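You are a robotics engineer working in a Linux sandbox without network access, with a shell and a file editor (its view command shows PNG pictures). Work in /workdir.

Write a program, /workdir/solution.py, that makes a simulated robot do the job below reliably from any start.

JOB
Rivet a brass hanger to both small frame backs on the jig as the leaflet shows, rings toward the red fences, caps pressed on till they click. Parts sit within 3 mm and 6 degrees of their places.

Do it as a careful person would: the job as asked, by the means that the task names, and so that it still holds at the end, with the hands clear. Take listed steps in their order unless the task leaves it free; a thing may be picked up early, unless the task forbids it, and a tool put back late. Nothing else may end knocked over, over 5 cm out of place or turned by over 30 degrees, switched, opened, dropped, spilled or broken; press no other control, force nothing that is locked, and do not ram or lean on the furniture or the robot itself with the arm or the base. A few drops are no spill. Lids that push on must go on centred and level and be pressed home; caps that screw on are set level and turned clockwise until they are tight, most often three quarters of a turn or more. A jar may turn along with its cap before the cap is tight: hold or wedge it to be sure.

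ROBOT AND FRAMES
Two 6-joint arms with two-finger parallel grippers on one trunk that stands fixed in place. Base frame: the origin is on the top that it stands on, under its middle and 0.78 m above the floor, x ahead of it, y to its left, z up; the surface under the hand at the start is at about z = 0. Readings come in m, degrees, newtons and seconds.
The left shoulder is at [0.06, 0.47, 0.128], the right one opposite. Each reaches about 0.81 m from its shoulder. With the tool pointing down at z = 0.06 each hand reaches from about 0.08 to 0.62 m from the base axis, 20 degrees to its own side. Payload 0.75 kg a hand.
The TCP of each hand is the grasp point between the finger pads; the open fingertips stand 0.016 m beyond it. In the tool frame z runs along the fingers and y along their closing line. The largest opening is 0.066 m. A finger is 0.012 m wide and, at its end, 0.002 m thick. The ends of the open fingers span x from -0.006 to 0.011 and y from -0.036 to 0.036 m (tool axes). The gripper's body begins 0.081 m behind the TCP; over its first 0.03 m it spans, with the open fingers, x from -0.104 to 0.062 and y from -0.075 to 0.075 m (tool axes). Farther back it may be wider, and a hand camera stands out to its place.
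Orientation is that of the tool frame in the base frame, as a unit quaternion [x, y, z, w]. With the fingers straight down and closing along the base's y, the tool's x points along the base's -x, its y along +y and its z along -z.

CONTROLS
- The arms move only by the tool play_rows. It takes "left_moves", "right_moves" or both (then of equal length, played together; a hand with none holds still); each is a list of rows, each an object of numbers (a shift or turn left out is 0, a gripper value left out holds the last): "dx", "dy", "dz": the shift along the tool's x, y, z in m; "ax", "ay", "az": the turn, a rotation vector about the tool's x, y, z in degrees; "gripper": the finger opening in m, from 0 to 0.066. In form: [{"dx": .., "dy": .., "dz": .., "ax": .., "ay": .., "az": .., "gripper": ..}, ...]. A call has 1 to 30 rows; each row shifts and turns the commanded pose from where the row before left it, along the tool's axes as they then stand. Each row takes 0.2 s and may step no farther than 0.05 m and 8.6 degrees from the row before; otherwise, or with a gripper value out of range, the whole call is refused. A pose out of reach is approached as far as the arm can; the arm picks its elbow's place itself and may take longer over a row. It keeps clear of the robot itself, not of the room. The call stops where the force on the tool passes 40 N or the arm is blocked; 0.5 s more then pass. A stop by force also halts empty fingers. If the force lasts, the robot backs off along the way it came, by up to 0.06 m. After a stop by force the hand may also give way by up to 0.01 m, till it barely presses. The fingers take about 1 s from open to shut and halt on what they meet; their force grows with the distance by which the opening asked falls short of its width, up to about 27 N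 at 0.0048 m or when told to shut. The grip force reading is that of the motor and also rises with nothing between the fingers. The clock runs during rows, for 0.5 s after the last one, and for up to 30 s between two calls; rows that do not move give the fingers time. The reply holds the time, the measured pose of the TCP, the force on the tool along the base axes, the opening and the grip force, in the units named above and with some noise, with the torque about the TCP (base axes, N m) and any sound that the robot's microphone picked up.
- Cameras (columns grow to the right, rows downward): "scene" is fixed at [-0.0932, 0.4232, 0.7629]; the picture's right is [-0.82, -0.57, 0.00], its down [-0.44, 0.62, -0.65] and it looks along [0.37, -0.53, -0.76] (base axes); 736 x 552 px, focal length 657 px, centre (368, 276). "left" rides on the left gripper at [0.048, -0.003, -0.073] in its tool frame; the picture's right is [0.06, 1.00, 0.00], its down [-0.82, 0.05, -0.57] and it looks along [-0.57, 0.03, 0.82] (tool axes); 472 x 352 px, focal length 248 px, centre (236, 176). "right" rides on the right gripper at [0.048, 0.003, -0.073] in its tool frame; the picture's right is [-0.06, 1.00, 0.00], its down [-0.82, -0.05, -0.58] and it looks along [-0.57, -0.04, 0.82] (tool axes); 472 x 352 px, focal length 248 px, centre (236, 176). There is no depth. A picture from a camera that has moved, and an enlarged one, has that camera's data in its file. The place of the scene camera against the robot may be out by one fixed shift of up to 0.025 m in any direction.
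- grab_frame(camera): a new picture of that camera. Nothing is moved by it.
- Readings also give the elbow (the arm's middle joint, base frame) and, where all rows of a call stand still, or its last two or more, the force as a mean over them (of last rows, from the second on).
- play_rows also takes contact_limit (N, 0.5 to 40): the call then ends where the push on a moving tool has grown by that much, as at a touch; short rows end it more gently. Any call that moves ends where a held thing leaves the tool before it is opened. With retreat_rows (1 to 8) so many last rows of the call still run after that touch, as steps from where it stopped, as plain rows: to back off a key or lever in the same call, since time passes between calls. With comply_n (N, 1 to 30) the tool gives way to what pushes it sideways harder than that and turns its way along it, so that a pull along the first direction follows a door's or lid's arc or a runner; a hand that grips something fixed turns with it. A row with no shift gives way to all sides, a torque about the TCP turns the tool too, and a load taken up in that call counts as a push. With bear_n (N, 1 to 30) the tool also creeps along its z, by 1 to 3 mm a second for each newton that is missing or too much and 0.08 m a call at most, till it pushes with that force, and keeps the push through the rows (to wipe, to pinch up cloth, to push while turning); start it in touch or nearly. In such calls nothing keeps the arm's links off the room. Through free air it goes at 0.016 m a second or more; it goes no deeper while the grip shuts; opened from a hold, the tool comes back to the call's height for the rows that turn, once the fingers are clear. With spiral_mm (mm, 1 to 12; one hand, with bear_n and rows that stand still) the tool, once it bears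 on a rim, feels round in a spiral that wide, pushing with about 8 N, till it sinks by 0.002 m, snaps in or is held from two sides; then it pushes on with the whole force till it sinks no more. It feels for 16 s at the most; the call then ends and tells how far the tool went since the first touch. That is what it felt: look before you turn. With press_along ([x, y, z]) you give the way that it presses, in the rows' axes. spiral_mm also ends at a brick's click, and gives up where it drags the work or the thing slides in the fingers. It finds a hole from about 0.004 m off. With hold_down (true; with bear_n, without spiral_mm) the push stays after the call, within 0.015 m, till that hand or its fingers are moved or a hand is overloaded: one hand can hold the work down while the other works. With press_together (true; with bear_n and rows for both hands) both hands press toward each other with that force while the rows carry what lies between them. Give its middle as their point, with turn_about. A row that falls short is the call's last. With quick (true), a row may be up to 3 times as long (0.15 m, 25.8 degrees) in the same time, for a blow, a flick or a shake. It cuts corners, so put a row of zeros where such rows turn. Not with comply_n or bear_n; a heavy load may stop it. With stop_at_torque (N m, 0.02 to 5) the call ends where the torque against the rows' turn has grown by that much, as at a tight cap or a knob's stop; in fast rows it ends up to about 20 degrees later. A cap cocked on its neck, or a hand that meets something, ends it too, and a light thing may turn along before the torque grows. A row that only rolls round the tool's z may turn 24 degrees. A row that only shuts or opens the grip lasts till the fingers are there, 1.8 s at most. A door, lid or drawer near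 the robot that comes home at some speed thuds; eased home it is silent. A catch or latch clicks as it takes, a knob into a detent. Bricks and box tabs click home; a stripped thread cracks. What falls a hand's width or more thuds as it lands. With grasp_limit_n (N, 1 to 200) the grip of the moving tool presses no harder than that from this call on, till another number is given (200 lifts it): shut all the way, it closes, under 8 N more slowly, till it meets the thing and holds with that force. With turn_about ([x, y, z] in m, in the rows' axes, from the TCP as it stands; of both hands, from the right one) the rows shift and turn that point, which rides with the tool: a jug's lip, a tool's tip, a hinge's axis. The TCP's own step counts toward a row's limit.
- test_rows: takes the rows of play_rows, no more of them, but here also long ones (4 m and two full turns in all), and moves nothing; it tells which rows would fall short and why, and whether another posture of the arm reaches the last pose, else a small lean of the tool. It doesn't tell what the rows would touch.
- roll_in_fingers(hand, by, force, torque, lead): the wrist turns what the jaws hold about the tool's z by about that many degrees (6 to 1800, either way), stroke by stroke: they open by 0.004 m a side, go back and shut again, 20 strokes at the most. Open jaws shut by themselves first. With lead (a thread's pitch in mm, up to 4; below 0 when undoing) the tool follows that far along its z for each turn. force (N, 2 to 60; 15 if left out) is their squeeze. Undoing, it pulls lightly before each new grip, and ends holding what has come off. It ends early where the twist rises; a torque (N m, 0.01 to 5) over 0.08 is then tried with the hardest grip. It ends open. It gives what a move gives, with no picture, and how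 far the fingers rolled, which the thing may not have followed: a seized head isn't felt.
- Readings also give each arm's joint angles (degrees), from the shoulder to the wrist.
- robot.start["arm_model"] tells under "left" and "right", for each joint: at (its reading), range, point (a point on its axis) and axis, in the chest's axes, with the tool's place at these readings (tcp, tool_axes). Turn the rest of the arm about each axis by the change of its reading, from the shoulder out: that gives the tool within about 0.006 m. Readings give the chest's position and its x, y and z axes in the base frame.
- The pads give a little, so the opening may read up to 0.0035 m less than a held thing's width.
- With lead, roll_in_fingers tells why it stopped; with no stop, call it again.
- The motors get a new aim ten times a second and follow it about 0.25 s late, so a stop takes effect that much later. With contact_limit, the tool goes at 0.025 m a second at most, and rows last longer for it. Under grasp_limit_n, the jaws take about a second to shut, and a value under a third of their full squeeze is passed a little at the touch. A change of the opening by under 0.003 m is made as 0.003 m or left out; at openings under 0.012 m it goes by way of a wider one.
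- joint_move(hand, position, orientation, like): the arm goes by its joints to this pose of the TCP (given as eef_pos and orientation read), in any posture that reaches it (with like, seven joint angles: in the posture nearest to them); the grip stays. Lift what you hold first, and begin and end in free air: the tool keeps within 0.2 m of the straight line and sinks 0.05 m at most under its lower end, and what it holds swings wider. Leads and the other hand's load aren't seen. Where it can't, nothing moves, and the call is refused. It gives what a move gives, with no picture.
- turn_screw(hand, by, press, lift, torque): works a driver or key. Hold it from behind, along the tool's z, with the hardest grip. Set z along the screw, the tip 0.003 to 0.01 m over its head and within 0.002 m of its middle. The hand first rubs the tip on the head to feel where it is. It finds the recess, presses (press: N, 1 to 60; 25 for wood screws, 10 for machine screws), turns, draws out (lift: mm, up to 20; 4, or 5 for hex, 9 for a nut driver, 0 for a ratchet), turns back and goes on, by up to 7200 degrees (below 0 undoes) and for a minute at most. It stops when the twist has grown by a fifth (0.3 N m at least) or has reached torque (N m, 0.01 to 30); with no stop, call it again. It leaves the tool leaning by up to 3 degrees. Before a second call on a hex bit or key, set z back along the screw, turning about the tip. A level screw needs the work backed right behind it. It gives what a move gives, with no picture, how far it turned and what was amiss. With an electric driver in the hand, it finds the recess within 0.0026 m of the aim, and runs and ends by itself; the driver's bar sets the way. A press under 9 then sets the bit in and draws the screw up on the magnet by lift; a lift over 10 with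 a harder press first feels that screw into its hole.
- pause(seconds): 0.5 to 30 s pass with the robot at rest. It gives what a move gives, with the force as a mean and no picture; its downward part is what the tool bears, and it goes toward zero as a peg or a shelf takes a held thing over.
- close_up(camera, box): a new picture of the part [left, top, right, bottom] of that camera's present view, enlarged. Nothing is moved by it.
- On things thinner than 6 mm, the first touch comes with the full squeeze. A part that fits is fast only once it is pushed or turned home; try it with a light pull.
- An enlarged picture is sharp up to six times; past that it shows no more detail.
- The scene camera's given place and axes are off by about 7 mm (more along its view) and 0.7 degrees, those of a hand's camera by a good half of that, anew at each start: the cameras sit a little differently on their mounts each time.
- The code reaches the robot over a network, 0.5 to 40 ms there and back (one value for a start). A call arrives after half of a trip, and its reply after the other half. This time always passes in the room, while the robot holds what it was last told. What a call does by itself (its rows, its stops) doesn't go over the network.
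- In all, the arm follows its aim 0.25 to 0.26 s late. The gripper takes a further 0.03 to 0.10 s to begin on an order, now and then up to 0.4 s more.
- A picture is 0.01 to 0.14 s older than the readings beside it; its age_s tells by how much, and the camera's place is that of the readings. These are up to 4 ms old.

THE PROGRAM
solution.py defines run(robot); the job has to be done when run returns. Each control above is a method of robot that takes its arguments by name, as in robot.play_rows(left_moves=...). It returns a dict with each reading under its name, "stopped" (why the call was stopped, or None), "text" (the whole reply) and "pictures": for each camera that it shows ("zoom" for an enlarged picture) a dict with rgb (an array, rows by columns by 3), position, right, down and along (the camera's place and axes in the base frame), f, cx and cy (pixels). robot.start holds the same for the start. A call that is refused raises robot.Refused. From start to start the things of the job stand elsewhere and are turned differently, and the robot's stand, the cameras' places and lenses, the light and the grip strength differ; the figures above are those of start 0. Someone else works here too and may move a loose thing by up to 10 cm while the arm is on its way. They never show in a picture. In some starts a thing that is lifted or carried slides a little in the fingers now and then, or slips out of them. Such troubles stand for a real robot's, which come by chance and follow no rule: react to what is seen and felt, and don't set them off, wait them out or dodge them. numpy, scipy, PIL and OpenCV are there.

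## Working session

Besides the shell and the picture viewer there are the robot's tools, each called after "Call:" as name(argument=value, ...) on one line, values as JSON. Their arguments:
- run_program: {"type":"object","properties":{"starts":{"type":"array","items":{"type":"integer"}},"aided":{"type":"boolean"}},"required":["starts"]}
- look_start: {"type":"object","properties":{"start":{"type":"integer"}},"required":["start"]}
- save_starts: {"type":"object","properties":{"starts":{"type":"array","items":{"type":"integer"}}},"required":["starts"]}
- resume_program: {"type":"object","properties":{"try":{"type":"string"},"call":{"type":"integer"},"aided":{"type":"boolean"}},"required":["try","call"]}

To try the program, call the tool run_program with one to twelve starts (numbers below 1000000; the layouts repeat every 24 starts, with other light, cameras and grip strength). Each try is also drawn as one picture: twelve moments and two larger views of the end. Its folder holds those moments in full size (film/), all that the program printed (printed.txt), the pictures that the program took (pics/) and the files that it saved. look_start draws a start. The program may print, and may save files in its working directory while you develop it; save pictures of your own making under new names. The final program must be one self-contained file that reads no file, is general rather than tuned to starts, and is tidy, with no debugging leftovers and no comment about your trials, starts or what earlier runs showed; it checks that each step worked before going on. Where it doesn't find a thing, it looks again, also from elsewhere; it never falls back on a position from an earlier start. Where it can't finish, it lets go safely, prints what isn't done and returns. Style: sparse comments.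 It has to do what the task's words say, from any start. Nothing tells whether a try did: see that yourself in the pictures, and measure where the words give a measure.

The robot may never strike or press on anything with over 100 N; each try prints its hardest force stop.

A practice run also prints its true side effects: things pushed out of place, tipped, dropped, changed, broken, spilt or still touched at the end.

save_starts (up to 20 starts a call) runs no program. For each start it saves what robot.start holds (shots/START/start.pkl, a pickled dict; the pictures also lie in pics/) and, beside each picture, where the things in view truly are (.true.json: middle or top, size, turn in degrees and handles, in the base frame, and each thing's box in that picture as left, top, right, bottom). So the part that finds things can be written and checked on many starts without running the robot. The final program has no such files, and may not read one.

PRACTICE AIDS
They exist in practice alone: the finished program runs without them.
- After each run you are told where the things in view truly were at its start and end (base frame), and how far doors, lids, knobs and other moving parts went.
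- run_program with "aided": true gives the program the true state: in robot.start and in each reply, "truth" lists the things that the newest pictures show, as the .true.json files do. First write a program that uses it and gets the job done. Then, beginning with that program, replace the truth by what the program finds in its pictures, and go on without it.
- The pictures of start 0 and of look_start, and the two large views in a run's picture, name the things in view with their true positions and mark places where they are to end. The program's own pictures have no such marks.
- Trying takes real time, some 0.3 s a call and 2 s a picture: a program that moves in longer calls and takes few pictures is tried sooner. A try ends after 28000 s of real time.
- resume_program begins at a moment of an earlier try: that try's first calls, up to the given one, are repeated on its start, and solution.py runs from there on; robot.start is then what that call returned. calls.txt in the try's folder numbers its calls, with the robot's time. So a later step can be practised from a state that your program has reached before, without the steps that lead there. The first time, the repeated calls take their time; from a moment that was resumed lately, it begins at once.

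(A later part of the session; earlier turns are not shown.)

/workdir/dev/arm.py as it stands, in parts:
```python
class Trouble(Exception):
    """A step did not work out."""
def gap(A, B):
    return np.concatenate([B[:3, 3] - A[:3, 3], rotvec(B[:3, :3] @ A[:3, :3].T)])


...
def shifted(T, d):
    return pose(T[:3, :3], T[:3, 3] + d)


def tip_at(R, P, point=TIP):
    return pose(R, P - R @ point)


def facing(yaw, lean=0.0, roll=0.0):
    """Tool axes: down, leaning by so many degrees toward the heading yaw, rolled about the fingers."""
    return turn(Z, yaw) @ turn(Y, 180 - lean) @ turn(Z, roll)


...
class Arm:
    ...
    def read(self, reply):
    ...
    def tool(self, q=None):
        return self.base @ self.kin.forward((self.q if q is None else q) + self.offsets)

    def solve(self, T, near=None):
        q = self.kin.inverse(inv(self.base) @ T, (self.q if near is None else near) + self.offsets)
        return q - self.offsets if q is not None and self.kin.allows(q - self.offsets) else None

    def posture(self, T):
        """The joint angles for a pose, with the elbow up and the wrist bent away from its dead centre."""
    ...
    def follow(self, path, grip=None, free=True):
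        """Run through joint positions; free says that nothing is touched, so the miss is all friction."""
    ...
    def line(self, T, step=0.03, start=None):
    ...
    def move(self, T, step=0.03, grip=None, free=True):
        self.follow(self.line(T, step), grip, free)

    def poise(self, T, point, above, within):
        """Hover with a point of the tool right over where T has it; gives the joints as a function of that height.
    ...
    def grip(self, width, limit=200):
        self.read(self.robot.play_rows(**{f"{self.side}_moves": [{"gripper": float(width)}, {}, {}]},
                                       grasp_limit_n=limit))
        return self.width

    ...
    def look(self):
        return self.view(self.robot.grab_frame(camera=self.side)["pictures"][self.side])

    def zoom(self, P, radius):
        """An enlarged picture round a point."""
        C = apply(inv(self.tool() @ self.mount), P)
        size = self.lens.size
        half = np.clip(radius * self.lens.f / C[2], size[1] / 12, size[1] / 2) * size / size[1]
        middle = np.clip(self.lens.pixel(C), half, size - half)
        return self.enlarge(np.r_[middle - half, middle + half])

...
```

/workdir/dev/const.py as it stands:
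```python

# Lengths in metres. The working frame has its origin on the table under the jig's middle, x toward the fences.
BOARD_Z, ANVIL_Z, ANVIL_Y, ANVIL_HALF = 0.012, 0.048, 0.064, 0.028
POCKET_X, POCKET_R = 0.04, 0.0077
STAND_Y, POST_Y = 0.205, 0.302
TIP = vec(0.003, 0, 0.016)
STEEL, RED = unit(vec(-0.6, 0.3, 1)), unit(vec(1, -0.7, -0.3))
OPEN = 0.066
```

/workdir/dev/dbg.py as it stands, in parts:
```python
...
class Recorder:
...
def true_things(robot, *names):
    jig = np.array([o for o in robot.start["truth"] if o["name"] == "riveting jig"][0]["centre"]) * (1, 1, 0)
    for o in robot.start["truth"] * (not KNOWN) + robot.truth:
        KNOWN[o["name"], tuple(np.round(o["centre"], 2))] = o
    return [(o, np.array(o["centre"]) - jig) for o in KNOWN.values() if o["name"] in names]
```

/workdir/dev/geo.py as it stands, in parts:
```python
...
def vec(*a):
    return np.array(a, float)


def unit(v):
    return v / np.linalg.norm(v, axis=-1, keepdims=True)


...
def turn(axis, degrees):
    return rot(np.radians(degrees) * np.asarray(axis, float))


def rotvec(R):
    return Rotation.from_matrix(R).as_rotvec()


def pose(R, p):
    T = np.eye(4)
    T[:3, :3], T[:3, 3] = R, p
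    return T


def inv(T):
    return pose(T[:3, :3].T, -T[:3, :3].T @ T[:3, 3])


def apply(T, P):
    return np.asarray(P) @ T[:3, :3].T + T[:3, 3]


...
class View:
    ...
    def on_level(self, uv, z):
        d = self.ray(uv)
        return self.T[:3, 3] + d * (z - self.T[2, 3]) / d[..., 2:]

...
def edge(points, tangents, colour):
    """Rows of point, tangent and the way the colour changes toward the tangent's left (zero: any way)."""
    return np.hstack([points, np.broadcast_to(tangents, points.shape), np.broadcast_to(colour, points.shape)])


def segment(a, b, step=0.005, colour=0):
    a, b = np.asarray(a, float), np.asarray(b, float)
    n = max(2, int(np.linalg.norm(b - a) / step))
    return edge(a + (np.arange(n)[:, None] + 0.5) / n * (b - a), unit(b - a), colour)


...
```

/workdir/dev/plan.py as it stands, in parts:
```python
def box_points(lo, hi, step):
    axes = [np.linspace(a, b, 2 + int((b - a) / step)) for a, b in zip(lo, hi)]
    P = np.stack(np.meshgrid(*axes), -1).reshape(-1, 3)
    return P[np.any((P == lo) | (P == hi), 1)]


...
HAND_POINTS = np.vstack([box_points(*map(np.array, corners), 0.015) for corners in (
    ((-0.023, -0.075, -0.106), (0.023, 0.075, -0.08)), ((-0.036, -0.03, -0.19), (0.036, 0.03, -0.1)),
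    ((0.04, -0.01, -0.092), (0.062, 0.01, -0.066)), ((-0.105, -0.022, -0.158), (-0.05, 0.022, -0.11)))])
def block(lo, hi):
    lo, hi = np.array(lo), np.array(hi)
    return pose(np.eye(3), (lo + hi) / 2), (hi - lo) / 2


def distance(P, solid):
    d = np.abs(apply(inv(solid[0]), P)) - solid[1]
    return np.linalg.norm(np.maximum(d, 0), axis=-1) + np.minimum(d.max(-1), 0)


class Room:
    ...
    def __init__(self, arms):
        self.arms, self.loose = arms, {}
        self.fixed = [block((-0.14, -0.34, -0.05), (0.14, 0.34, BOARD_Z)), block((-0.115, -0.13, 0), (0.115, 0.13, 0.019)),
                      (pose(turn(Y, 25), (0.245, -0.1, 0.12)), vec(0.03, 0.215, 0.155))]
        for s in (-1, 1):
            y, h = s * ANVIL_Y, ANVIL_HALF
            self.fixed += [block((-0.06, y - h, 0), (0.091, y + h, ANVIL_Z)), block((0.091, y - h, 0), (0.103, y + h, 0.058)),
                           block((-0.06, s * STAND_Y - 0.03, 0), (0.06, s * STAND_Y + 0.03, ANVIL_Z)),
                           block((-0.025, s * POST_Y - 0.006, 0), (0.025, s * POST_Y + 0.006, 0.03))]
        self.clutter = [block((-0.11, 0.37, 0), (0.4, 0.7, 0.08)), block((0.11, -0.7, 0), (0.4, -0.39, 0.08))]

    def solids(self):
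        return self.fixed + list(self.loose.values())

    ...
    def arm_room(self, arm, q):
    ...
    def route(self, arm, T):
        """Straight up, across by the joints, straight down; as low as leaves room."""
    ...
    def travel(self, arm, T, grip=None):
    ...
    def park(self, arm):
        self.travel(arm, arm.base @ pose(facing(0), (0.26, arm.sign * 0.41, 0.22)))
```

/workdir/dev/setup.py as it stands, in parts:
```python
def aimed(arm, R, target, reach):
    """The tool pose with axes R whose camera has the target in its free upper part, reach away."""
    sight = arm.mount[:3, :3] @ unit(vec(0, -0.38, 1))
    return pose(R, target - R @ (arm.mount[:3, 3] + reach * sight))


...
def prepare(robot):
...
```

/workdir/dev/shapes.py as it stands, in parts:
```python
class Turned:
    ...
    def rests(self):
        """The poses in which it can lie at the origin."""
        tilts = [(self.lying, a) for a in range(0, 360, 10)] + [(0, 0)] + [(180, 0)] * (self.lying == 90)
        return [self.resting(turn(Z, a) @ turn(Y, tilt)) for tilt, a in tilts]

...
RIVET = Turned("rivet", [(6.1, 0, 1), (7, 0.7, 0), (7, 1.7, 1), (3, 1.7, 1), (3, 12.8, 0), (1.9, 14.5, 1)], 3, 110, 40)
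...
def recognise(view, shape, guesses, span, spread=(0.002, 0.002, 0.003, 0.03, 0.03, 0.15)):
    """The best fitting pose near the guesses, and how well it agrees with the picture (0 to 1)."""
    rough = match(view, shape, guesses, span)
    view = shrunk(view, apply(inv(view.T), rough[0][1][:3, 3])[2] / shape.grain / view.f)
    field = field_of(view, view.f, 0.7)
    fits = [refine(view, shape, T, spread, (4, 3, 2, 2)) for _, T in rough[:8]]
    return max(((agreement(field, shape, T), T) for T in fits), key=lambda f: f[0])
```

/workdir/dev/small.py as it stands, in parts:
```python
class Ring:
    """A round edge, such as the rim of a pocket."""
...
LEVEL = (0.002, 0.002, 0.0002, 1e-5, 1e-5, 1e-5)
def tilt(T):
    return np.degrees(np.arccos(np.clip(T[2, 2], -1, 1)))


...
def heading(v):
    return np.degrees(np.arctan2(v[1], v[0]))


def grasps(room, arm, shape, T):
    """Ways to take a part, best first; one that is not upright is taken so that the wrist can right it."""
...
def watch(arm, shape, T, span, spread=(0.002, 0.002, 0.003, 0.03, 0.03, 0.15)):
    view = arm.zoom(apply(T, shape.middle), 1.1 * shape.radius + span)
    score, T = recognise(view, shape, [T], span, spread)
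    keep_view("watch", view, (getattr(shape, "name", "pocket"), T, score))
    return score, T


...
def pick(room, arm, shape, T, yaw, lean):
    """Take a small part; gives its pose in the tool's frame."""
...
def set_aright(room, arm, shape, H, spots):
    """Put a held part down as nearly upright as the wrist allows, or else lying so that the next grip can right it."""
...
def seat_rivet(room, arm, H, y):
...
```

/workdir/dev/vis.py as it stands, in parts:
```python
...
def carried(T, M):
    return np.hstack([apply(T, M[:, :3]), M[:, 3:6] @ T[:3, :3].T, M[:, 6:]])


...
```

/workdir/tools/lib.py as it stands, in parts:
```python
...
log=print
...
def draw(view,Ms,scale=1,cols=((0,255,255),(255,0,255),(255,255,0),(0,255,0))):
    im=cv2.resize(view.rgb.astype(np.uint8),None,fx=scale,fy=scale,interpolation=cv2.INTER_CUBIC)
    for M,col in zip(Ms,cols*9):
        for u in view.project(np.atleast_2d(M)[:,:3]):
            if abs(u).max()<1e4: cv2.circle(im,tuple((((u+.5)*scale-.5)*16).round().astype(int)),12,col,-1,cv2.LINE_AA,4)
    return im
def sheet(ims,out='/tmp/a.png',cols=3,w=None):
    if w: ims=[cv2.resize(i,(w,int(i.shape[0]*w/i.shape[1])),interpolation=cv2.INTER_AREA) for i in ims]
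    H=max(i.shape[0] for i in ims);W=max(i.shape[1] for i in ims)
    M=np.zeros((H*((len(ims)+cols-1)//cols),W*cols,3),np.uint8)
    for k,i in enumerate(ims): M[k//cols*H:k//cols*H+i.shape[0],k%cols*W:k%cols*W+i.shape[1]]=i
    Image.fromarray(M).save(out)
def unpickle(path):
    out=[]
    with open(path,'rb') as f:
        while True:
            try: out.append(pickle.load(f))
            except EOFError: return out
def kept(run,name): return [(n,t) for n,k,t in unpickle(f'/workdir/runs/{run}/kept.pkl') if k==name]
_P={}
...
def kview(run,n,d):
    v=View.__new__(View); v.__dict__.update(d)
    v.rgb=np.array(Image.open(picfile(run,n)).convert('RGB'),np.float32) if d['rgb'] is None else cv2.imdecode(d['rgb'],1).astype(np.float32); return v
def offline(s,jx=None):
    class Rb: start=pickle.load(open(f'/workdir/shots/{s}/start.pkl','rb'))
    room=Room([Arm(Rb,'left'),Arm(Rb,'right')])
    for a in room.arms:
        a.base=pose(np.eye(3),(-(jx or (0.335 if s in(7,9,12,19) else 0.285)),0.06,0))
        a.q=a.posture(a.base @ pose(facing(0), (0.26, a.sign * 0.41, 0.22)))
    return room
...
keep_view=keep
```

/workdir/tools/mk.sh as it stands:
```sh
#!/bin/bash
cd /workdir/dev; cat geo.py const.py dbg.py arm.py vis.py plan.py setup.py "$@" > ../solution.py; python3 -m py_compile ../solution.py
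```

View /tmp/a.png

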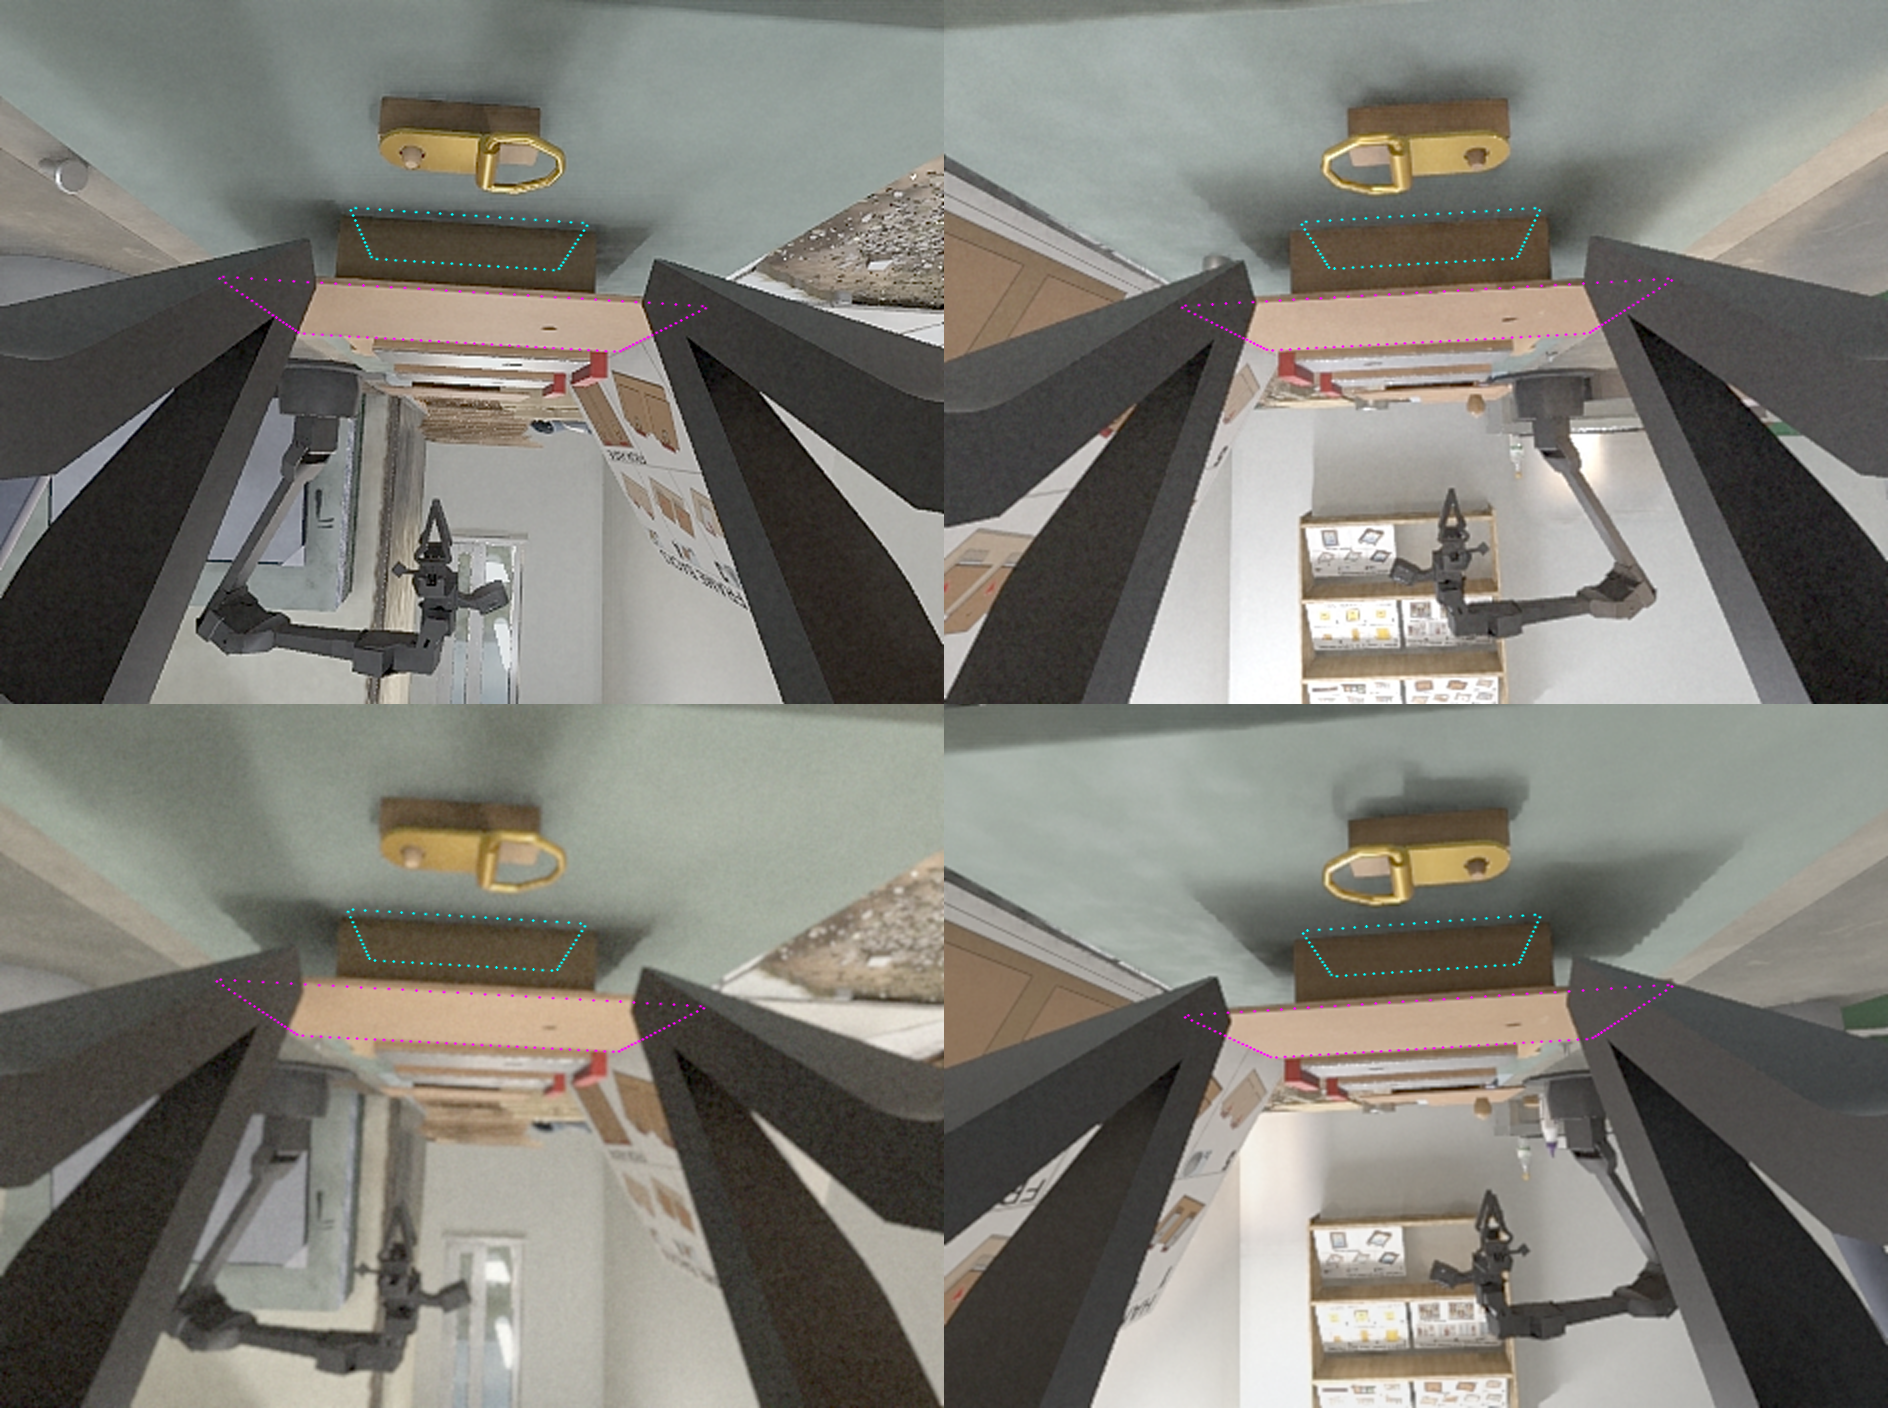

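```bash
cd /workdir; cat > /tmp/h3.py <<'EOF'
import os; os.environ['MODS']='geo const arm vis plan shapes small backs'
exec(open('/workdir/tools/lib.py').read())
K=[(n,d) for n,(d,e) in kept('017_start0','stand') if e[2]>40]
v=kview('017_start0',*K[0]); print(v.on_level(vec([340/2,214/2],[596/2,229/2]),0.012)*1e3)
v=kview('017_start0',*K[1]); print(v.on_level(vec([(1289-944)/2,229/2],[(1547-944)/2,213/2]),0.012)*1e3)
EOF
python3 /tmp/h3.py
sed -i 's/block((-0.06, s \* STAND_Y - 0.03, 0), (0.06, s \* STAND_Y + 0.03, ANVIL_Z))/block((-0.055, s * STAND_Y - 0.026, 0), (0.055, s * STAND_Y + 0.026, ANVIL_Z))/' dev/plan.py
cat > dev/backs.py <<'EOF'


class Back:
    """A frame back: the origin is the middle of its underside, x points to the end with the hole."""

    name, middle, radius, grain = "frame back", vec(0, 0, 0.003), 0.1, 5e-4
    half, hole = vec(0.09, 0.05, 0.0015), vec(POCKET_X, 0, 0.003)
    points = box_points(-half, half, 0.012) + 0.0015 * Z

    def edges(self, T, eye):
        eye, corners = apply(inv(T), eye), [self.half * c for c in ((-1, -1, 0), (1, -1, 0), (1, 1, 0), (-1, 1, 0))]
        rows = []
        for a, b in zip(corners, corners[1:] + corners):
            top = 0.003 * Z * (np.cross(b - a, eye - a)[2] > 0)
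            rows.append(segment(a + top, b + top, 0.004))
        return carried(T, np.vstack(rows))

    def solid(self, T):
        return shifted(T, 0.0015 * Z), self.half + 0.003 * Z


BACK, HOLE = Back(), Ring(0.0035)
FLAT = (0.003, 0.003, 0.0003, 0.002, 0.002, 0.1)


def look_from(room, arm, P, reach, yaws, leans=(0, 15, 30, 45)):
    for lean, yaw in itertools.product(leans, yaws):
        T = aimed(arm, facing(yaw, lean), P, reach)
        q = arm.posture(T)
        if q is not None and room.room(arm, q, OPEN) > 0.02 and room.route(arm, T) is not None:
            return room.travel(arm, T, grip=OPEN)
    raise Trouble(f"the {arm.side} hand finds no place to look from")


def see_back(room, arm, y):
    """The pose of the back that lies about y, told end for end by its hole."""
    look_from(room, arm, vec(0, y, 0.05), 0.27, arm.sign * vec(-90, -60, 90))
    view = arm.look()
    score, T = recognise(view, BACK, [pose(turn(Z, a), (0, y, ANVIL_Z)) for a in range(0, 180, 4)], 0.04, FLAT)
    keep_view("watch", view, ("frame back", T, score))
    ends = [T, T @ pose(turn(Z, 180), np.zeros(3))]
    holes = [watch(arm, HOLE, shifted(E, apply(E, BACK.hole) - E[:3, 3]), 0.002, LEVEL)[0] for E in ends]
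    T = ends[np.argmax(holes)]
    log("back", round(score, 2), np.round(holes, 2), T[:3, 3] * 1e3, round(heading(T[:3, 0]), 1))
    if score < 0.3 or max(holes) < 0.25:
        raise Trouble("the frame back is not to be seen")
    return T


def turn_back(room, arm, T, y):
    """Swing a back round on its stand: one finger pins its middle, the other pushes its long edge."""
    now, plans = heading(T[:3, 0]), []
    for angle, finger, side in itertools.product((-now % 360, -now % 360 - 360), (1, -1), (0, 180)):
        way, poses = np.sign(angle), []
        for t in np.linspace(0, 1, 3 + int(abs(angle) / 6)):
            bearing = now + side - 54 * way + t * (angle + 6 * way)
            R = turn(Z, bearing) @ turn(Y, 4.5) @ facing(90 * finger)
            middle = (1 - t) * apply(T, BACK.middle) + t * vec(0, y, ANVIL_Z + 0.003)
            poses.append(tip_at(R, middle + 0.007 * turn(Z, bearing) @ X - 0.004 * Z, TIP + finger * 0.034 * Y))
        path = [arm.posture(poses[0])]
        for P in poses:
            path.append(None if path[-1] is None else arm.solve(P, path[-1]))
        if path[-1] is not None:
            plans.append((abs(angle) / 90 + np.abs(np.array(path)[:, 5]).max(), poses[0], path[1:]))
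    if not plans:
        raise Trouble("the frame back cannot be turned round")
    _, first, path = min(plans, key=lambda p: p[0])
    room.travel(arm, shifted(first, 0.025 * Z), grip=OPEN)
    arm.move(shifted(first, 0.008 * Z), 0.01)
    arm.follow(arm.line(first, 0.003), free=False)
    log("pinned", gap(first, arm.tool())[:3] * 1e3, np.degrees(gap(first, arm.tool())[3:]), arm.force)
    arm.follow(path[1:], free=False)
    log("turned", gap(arm.tool(path[-1]), arm.tool())[:3] * 1e3, np.degrees(gap(arm.tool(path[-1]), arm.tool())[3:]), arm.force)
    arm.move(shifted(arm.tool(), 0.025 * Z), 0.008)


def edge_grips(room, arm, T, y):
    """Level grips on the near end of a back that also serve over the anvil at y, the roomiest first."""
    options, anvil = [], pose(np.eye(3), (0, y, ANVIL_Z))
    for across, yaw, roll in itertools.product((-0.03, -0.015, 0, 0.015, 0.03), range(-40, 41, 10), (-90, 90)):
        G = tip_at(turn(Y, 6) @ facing(yaw, 90, roll), vec(-0.07, across, 0.028))
        rooms = []
        for place, back in itertools.product((T, anvil), (0, 0.04)):
            at = place @ shifted(G, -back * G[:3, 2])
            q = arm.posture(at)
            body = apply(at, HAND_POINTS)
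            rooms.append(-1 if q is None else min([room.arm_room(arm, q), body[:, 2].min()]
                                                  + [distance(body, s).min() for s in room.solids() + room.clutter]))
        options.append((min(rooms) - 0.1 * abs(across) - 4e-5 * abs(yaw), min(rooms), G))
    return [G for _, free, G in sorted(options, key=lambda o: -o[0]) if free > 0.003]


def take_back(room, arm, T, y):
    """Pinch the overhanging end of a back and lift it; gives the pose it should have in the tool's frame."""
    for G in edge_grips(room, arm, T, y):
        G = T @ G
        before = shifted(G, -0.04 * G[:3, 2])
        if room.route(arm, shifted(before, 0.03 * Z)) is not None:
            break
    else:
        raise Trouble("the end of the frame back is out of reach")
    room.travel(arm, shifted(before, 0.03 * Z), grip=OPEN)
    arm.move(before, 0.01)
    log("before", gap(before, arm.tool())[:3] * 1e3, np.degrees(gap(before, arm.tool())[3:]), np.degrees(arm.q), arm.force)
    keep_view("side", arm.look())
    arm.move(G, 0.01)
    log("in", gap(G, arm.tool())[:3] * 1e3, np.degrees(gap(G, arm.tool())[3:]), arm.force)
    keep_view("side", arm.look())
    arm.grip(0)
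    log("shut", arm.width, gap(G, arm.tool())[:3] * 1e3, arm.force)
    keep_view("side", arm.look())
    tips = apply(arm.tool(), TIP)
    tilted = tip_at(T[:3, :3] @ turn(Y, 11), tips, apply(inv(T), tips) * (1, 1, 0) + 0.0015 * Z)
    H = inv(arm.tool()) @ tilted
    arm.move(shifted(arm.tool(), 0.04 * Z), 0.01)
    log("up", arm.width, arm.force)
    keep_view("side", arm.look())
    return H


def lay_back(room, arm, watcher, H, rivet):
    """Thread a held back on to the rivet whose tip is at this point, guided by the other hand's camera."""
    R = turn(Y, 11)
    arm.load = apply(H, BACK.points)
    room.travel(arm, tip_at(R, rivet + 0.018 * Z, BACK.hole) @ inv(H))
    for span in (0.012, 0.005):
        view = watcher.look()
        score, T = recognise(view, BACK, [arm.tool() @ H @ pose(turn(Z, a), np.zeros(3)) for a in range(-8, 9, 2)], span,
                             (0.005, 0.005, 0.005, 0.1, 0.1, 0.1))
        keep_view("watch", view, ("frame back", T, score))
        hole = shifted(T, apply(T, BACK.hole) - T[:3, 3])
        sharp, seen = watch(watcher, HOLE, hole, 0.003, LEVEL)
        log("held", round(score, 2), round(sharp, 2), gap(arm.tool() @ H, T)[:3] * 1e3, np.degrees(rotvec(T[:3, :3])), "hole", gap(hole, seen)[:3] * 1e3, (seen[:3, 3] - rivet) * 1e3)
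        H = inv(arm.tool()) @ shifted(T, gap(hole, seen)[:3])
        R = turn(Y, np.degrees(rotvec(T[:3, :3]))[1])
        arm.move(tip_at(R, rivet + 0.011 * Z, BACK.hole) @ inv(H), 0.01)
    G = tip_at(R, rivet + 0.003 * Z - 0.0005 * X, BACK.hole) @ inv(H)
    at = arm.poise(G, apply(H, BACK.hole), 0.002, 5e-4)
    watch(watcher, HOLE, arm.tool() @ H @ pose(np.eye(3), BACK.hole), 0.003, LEVEL)
    arm.follow([at(0), at(-0.002), at(-0.004)], free=False)
    log("down", (apply(arm.tool() @ H, BACK.hole) - rivet) * 1e3, arm.force, "tips", apply(arm.tool(), TIP) * 1e3)
    watch(watcher, HOLE, arm.tool() @ H @ pose(np.eye(3), BACK.hole), 0.003, LEVEL)
    arm.grip(OPEN)
    arm.load = None
    watch(watcher, HOLE, pose(np.eye(3), rivet * (1, 1, 0) + 0.051 * Z), 0.003, LEVEL)
    G = arm.tool()
    G = shifted(G, (0.075 - apply(G, TIP)[2]) * Z)
    arm.move(G, 0.004)
    arm.move(shifted(G, -0.04 * unit(G[:3, 2] * (1, 1, 0))), 0.01)
    log("out", apply(arm.tool(), TIP) * 1e3, arm.force)
    arm.move(shifted(arm.tool(), 0.03 * Z), 0.01)
    watch(watcher, HOLE, pose(np.eye(3), rivet * (1, 1, 0) + 0.051 * Z), 0.003, LEVEL)
EOF
cat > dev/x5.py <<'EOF'


def rivets(robot, room):
    for arm in room.arms:
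        s = arm.sign
        try:
            for o, P in true_things(robot, "press rivet")[:2]:
                if s * P[1] < 0:
                    continue
                look_from(room, arm, P, 0.2, s * vec(-40, -90, 0, 90, -140))
                A = P * (1, 1, 0) + (0.012 if P[2] > 0.012 else 0) * Z
                score, T = recognise(arm.zoom(P, 0.02), RIVET, [shifted(r, A) for r in RIVET.rests()], 0.01)
                for _ in range(4):
                    _, yaw, lean = grasps(room, arm, RIVET, T)[0]
                    H = pick(room, arm, RIVET, T, yaw, lean)
                    if tilt(T) < 20:
                        seat_rivet(room, arm, H, s * ANVIL_Y)
                        break
                    T = set_aright(room, arm, RIVET, H, [vec(0, s * STAND_Y, 0.051), vec(-0.02, s * ANVIL_Y, ANVIL_Z)])
                    score, T = recognise(arm.zoom(T[:3, 3], 0.025), RIVET, [shifted(r, T[:3, 3]) for r in RIVET.rests()], 0.012)
                    log("rest", score, tilt(T))
            room.park(arm)
        except Exception:
            log(traceback.format_exc())


def backs(robot, room):
    for arm, watcher in (room.arms, room.arms[::-1]):
        s = arm.sign
        try:
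            for _ in range(3):
                T = see_back(room, arm, s * STAND_Y)
                room.loose[s] = BACK.solid(T)
                if abs(heading(T[:3, 0])) < 12:
                    break
                turn_back(room, arm, T, s * STAND_Y)
            look_from(room, watcher, vec(0.01, s * ANVIL_Y, 0.06), 0.24, vec(90, 60, 120) * s)
            score, rivet = watch(watcher, RIVET, pose(np.eye(3), (POCKET_X, s * ANVIL_Y, 0.046)), 0.003, (0.002, 0.002, 0.0002, 0.05, 0.05, 1e-5))
            log("rivet", score, rivet[:3, 3] * 1e3, tilt(rivet))
            H = take_back(room, arm, T, s * ANVIL_Y)
            del room.loose[s]
            lay_back(room, arm, watcher, H, apply(rivet, (0, 0, 0.0145)))
            room.loose[s] = BACK.solid(pose(np.eye(3), (0, s * ANVIL_Y, ANVIL_Z)))
            room.park(watcher)
            room.park(arm)
        except Exception:
            log(traceback.format_exc())


def run(robot):
    robot = Recorder(robot)
    room = prepare(robot)
    for s in (-1, 1):
        room.loose[s] = BACK.solid(pose(np.eye(3), (0, s * STAND_Y, ANVIL_Z)))
        room.loose["h", s] = block((-0.026, s * POST_Y - 0.016, 0.012), (0.026, s * POST_Y + 0.016, 0.03))
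    rivets(robot, room)
    backs(robot, room)
EOF
sed -i 's/getattr(shape, "name", "pocket")/getattr(shape, "name", None) or shape.rim[0, 0]/' dev/small.py
cat > tools/watch.py <<'EOF'
import os; os.environ['MODS']=os.environ.get('MODS','geo const arm vis plan shapes small backs')
exec(open('/workdir/tools/lib.py').read())
S={getattr(v,'name',None):v for v in list(globals().values()) if hasattr(v,'edges') and not isinstance(v,type)}
ims=[]
for a in sys.argv[1:]:
    run,*rng=a.split(':'); lo,hi=(map(int,rng) if rng else (0,9999))
    for n,k,t in unpickle(f'/workdir/runs/{run}/kept.pkl'):
        if k in('watch','side') and lo<=n<=hi:
            d,e=t; v=kview(run,n,d); name,T,sc=e or (0,0,0)
            im=draw(v,[(S[name] if name in S else Ring(name)).edges(T,v.T[:3,3])] if e else [],1)
            cv2.putText(im,f'{run[4:]} {n} {sc:.2f}',(5,20),0,.7,(255,255,255),2); ims.append(im)
print(len(ims)); sheet(ims[:20],cols=4,w=440)
EOF
tools/mk.sh shapes.py search.py small.py backs.py x5.py
cat > /tmp/h4.py <<'EOF'
import os,time; os.environ['MODS']='geo const arm vis plan setup shapes small backs'
exec(open('/workdir/tools/lib.py').read())
for st in (0,7):
  room=offline(st)
  for arm in room.arms:
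    s=arm.sign;t=time.time()
    for a in (-10,0,10):
      T=pose(turn(Z,a),(0,s*STAND_Y,ANVIL_Z)); Gs=edge_grips(room,arm,T,s*ANVIL_Y)
      G=T@Gs[0]; before=shifted(G,-0.04*G[:3,2])
      print(st,arm.side,a,len(Gs),apply(Gs[0],TIP)*1e3,heading(Gs[0][:3,2]),np.degrees(arm.posture(G)),room.route(arm,shifted(before,.03*Z)) is not None,time.time()-t)
EOF
python3 /tmp/h4.py
```

```text
[[-55.26 227.23  12.  ]
 [ 55.34 229.02  12.  ]]
[[  56.39 -227.88   12.  ]
 [ -54.35 -228.48   12.  ]]Traceback (most recent call last):
  File "/tmp/h4.py", line 9, in <module>
    G=T@Gs[0]; before=shifted(G,-0.04*G[:3,2])
        ~~^^^
IndexError: list index out of range
```

```bash
cd /workdir; sed -i 's/s \* STAND_Y - 0.026, 0), (0.055, s \* STAND_Y + 0.026/s * STAND_Y - 0.025, 0), (0.055, s * STAND_Y + 0.025/' dev/plan.py
cat > /tmp/h4.py <<'EOF'
import os,time; os.environ['MODS']='geo const arm vis plan setup shapes small backs'
exec(open('/workdir/tools/lib.py').read())
for st in (0,7):
  room=offline(st)
  for arm in room.arms:
    s=arm.sign
    for y in (STAND_Y,ANVIL_Y):
      for roll in (-90,90):
        print(st,arm.side,y,roll)
        for across in (-.03,0,.03):
          row=[]
          for yaw in range(-60,61,10):
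            G=tip_at(turn(Y, 6) @ facing(yaw, 90, roll), vec(-0.07, s*y+across, 0.076)); r=[]
            for back in (0,.035):
                at=shifted(G,-back*G[:3,2]); q=arm.posture(at); body=apply(at,HAND_POINTS)
                r.append(-.099 if q is None else min([room.arm_room(arm, q), body[:, 2].min()]+ [distance(body, b).min() for b in room.solids() + room.clutter]))
            row.append('%4d'%(min(r)*1e3))
          print('   ',''.join(row))
EOF
python3 /tmp/h4.py
```

```text
0 left 0.205 -90
     -25  -7  -4   7   9  10  11 -19 -44 -61 -99 -99 -99
     -99 -19  -4   7   9  10  11  10 -19 -47 -44 -99 -99
     -99 -26 -10   7   9  10  11  10   8 -17 -42 -99 -99
0 left 0.205 90
      -7  -5  -1   9   8 -22 -46 -43 -60 -62 -99 -99 -99
      -7  -5  -1   9  10   7 -24 -28 -39 -52 -41 -99 -99
     -99  -5  -1   9  10  10   4 -13 -12 -33 -41 -99 -99
0 left 0.064 -90
      -7  -6  -4 -11 -48 -54 -65 -59 -99 -99 -99 -99 -99
      -7  -6  -4   7 -18 -54 -62 -62 -58 -99 -99 -99 -99
      -7  -6  -4   7   7 -25 -62 -66 -58 -62 -99 -99 -99
0 left 0.064 90
      -7 -25 -45 -53 -55 -63 -65 -56 -99 -99 -99 -99 -99
      -7  -6 -32 -51 -54 -61 -68 -60 -62 -99 -99 -99 -99
      -7  -5  -7 -36 -56 -56 -56 -62 -59 -59 -99 -99 -99
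0 right 0.205 -90
      -7  -6  -4   7   9  10  11  10  -2 -99 -99 -99 -99
      -7  -6  -4   7   9  10  11  10  10   0 -99 -99 -99
     -99  -6  -4   7   9  10  11  10  10   9 -99 -99 -99
0 right 0.205 90
      -7  -5  -1   9  10  10  -3 -31 -65 -99 -99 -99 -99
      -7  -5  -1   9  10  10  11  -2 -37 -41 -99 -99 -99
     -99  -5  -1   9  10  10  11  10  -7 -23 -99 -99 -99
0 right 0.064 -90
     -99 -99 -42 -43 -30 -24 -16  10  10   9  -1  -5  -7
     -99 -99 -39 -65 -60 -41 -41 -13  10   9  -1  -5  -7
     -99 -99 -99 -61 -54 -42 -50 -43 -11   9  -1  -5  -7
0 right 0.064 90
     -99 -99 -47 -38 -11  10  11  10   9   7  -4  -6 -99
     -99 -99 -61 -67 -36 -10  11  10   9   7  -4  -6  -7
     -99 -99 -99 -67 -59 -39  -3  10   9   7  -4  -6  -7
7 left 0.205 -90
     -99  -7  -4   7   9  10  11   5 -26 -21 -10 -99 -99
     -99 -19  -4   7   9  10  11  10  -1 -17  -8 -99 -99
     -28 -26 -10   7   9  10  11  10  10   0  -1  -5 -99
7 left 0.205 90
     -99  -5  -1   9  10   1   0 -17 -28 -17  -4 -99 -99
     -99  -5  -1   9  10  10  11   7  -8 -16  -4 -99 -99
     -11  -5  -1   9  10  10  11  10   9   0  -4  -6 -99
7 left 0.064 -90
      -7  -6  -4   7 -12 -41 -51 -44 -99 -99 -99 -99 -99
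      -7  -6  -4   7   2 -21 -52 -46 -34 -99 -99 -99 -99
     -99  -6  -4   7   9  -5 -29 -50 -38 -22 -99 -99 -99
7 left 0.064 90
      -7  -5 -17 -21 -34 -46 -51 -41 -99 -99 -99 -99 -99
      -7  -5  -1 -24 -25 -44 -54 -43 -33 -99 -99 -99 -99
     -99  -5  -1  -9 -23 -22 -42 -46 -35 -17 -99 -99 -99
7 right 0.205 -90
      -7  -6  -4   7   9  10  11  10   0 -99 -99 -99 -99
      -7  -6  -4   7   9  10  11  10  10 -99 -99 -99 -99
      -7  -6  -4   7   9  10  11  10  10   9 -99 -99 -99
7 right 0.205 90
      -7  -5  -1   9  10  10  -2 -32 -99 -99 -99 -99  -7
      -7  -5  -1   9  10  10  11  -4 -14 -99 -99 -99 -99
      -7  -5  -1   9  10  10  11  10   7   7 -99 -99 -99
7 right 0.064 -90
     -99 -99  -4 -13  -4  10  11  10  10   9  -1  -5 -99
     -99 -99  -4 -19 -22 -10   3   7  10   9  -1  -5 -99
     -99 -99  -4 -18 -37 -29  -8  -9   8   9  -1  -5 -99
7 right 0.064 90
     -99 -99  -4 -13   7  10  11  10   9   7  -4  -6 -99
     -99 -99 -11 -22 -19  10  11  10   9   7  -4  -6 -99
     -99 -99  -8 -29 -38 -13  11  10   9   7  -4  -6 -99
```

```bash
cd /workdir; python3 - <<'EOF'
s=open('dev/backs.py').read()
s=s.replace("itertools.product((-0.03, -0.015, 0, 0.015, 0.03), range(-40, 41, 10), (-90, 90))","itertools.product((-0.032, -0.016, 0, 0.016, 0.032), range(-40, 41, 5), (-90, 90))")
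s=s.replace("tip_at(turn(Y, 6) @ facing(yaw, 90, roll), vec(-0.07, across, 0.028))","tip_at(facing(yaw, 83, roll), vec(-0.07, across, 0.027))")
s=s.replace("options.append((min(rooms) - 0.1 * abs(across) - 4e-5 * abs(yaw), min(rooms), G))","""lever = abs(np.cross(apply(G, TIP), G[:3, 2])[2])
        spare = min(rooms) if min(rooms) < 0.01 else 0.01
        options.append((spare - 0.2 * lever - 3e-5 * abs(yaw), min(rooms), G))""")
s=s.replace("""    tilted = tip_at(T[:3, :3] @ turn(Y, 11), tips, apply(inv(T), tips) * (1, 1, 0) + 0.0015 * Z)""","""    tilted = tip_at(turn(unit(np.cross(Z, G[:3, 2])), 12) @ T[:3, :3], tips, apply(inv(T), tips) * (1, 1, 0) + 0.0015 * Z)""")
s=s.replace("""def lay_back(""","""def lay_slope(room, H, rivet):
    \"\"\"The least slope at which a held back can reach the anvil with the hand clear of the bench.\"\"\"
    for slope in np.arange(6, 20, 0.5):
        G = tip_at(turn(Y, slope), rivet * (1, 1, 0) + 0.05 * X + ANVIL_Z * Z, 0.09 * X) @ inv(H)
        body = apply(G, HAND_POINTS)
        if min([body[:, 2].min()] + [distance(body, s).min() for s in room.fixed]) > 0.009:
            break
    return slope


def lay_back(""")
s=s.replace("    R = turn(Y, 11)\n    arm.load","    R = turn(Y, lay_slope(room, H, rivet))\n    arm.load")
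s=s.replace("R = turn(Y, np.degrees(rotvec(T[:3, :3]))[1])","R = turn(Y, lay_slope(room, H, rivet))\n        log('slope', lay_slope(room, H, rivet))")
open('dev/backs.py','w').write(s)
EOF
cat > /tmp/h4.py <<'EOF'
import os,time; os.environ['MODS']='geo const arm vis plan setup shapes small backs'
exec(open('/workdir/tools/lib.py').read())
for st in (0,7):
  room=offline(st)
  for arm in room.arms:
    s=arm.sign;t=time.time()
    for a in (-10,0,10):
      T=pose(turn(Z,a),(0,s*STAND_Y,ANVIL_Z)); Gs=edge_grips(room,arm,T,s*ANVIL_Y)
      G=T@Gs[0]; before=shifted(G,-0.04*G[:3,2])
      print(st,arm.side,a,len(Gs),apply(Gs[0],TIP)*1e3,heading(Gs[0][:3,2]),np.degrees(arm.posture(G)),room.route(arm,shifted(before,.03*Z)) is not None,time.time()-t)
EOF
python3 /tmp/h4.py; tools/mk.sh shapes.py search.py small.py backs.py x5.py
```

```text
Traceback (most recent call last):
  File "/tmp/h4.py", line 9, in <module>
    G=T@Gs[0]; before=shifted(G,-0.04*G[:3,2])
        ~~^^^
IndexError: list index out of range
```

```bash
cd /workdir; sed -i 's/for a in (-10,0,10)/for a in (-5,0,10)/; s/      G=T@Gs\[0\]/      if not Gs: print(st,arm.side,a,"none"); continue\n      G=T@Gs[0]/' /tmp/h4.py; python3 /tmp/h4.py
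```

```text
0 left -5 3 [-70.  32.  27.] -19.999999999999996 [ 100.21   17.21  152.97 -103.46   80.59  -99.65] True 4.499764919281006
0 left 0 6 [-70.  32.  27.] -24.999999999999996 [ 100.76   17.55  151.69 -102.76   80.47 -100.6 ] True 9.08710765838623
0 left 10 6 [-70.  32.  27.] -24.999999999999996 [ 102.69   20.83  141.5   -90.1    82.61 -107.84] True 13.691223621368408
0 right -5 36 [-70.   0.  27.] 0.0 [ 104.44   19.48  145.47  -69.51   88.16 -104.23] True 3.9679131507873535
0 right 0 25 [-70.   0.  27.] 0.0 [ 106.33   17.99  150.25  -72.67   86.41 -101.35] True 7.925084114074707
0 right 10 none
7 left -5 8 [-70.  32.  27.] -19.999999999999996 [  85.47   17.17  153.52 -118.24   78.49  -98.3 ] True 4.298160076141357
7 left 0 13 [-70.  32.  27.] -24.999999999999996 [  86.49   17.47  152.39 -117.07   78.24  -99.13] True 8.96854853630066
7 left 10 13 [-70.  32.  27.] -24.999999999999996 [  91.28   20.45  142.83 -101.21   79.35 -106.56] True 13.572460174560547
7 right -5 56 [-70.   0.  27.] 0.0 [  92.1    19.04  146.91  -81.47   84.92 -104.04] True 3.959653615951538
7 right 0 46 [-70.   0.  27.] 0.0 [  92.58   17.55  151.88  -86.22   83.59 -100.67] True 8.072721242904663
7 right 10 14 [-70.   0.  27.] -9.999999999999998 [ 92.43  16.93 154.3  -86.58  83.45 -98.86] True 12.112610340118408
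```

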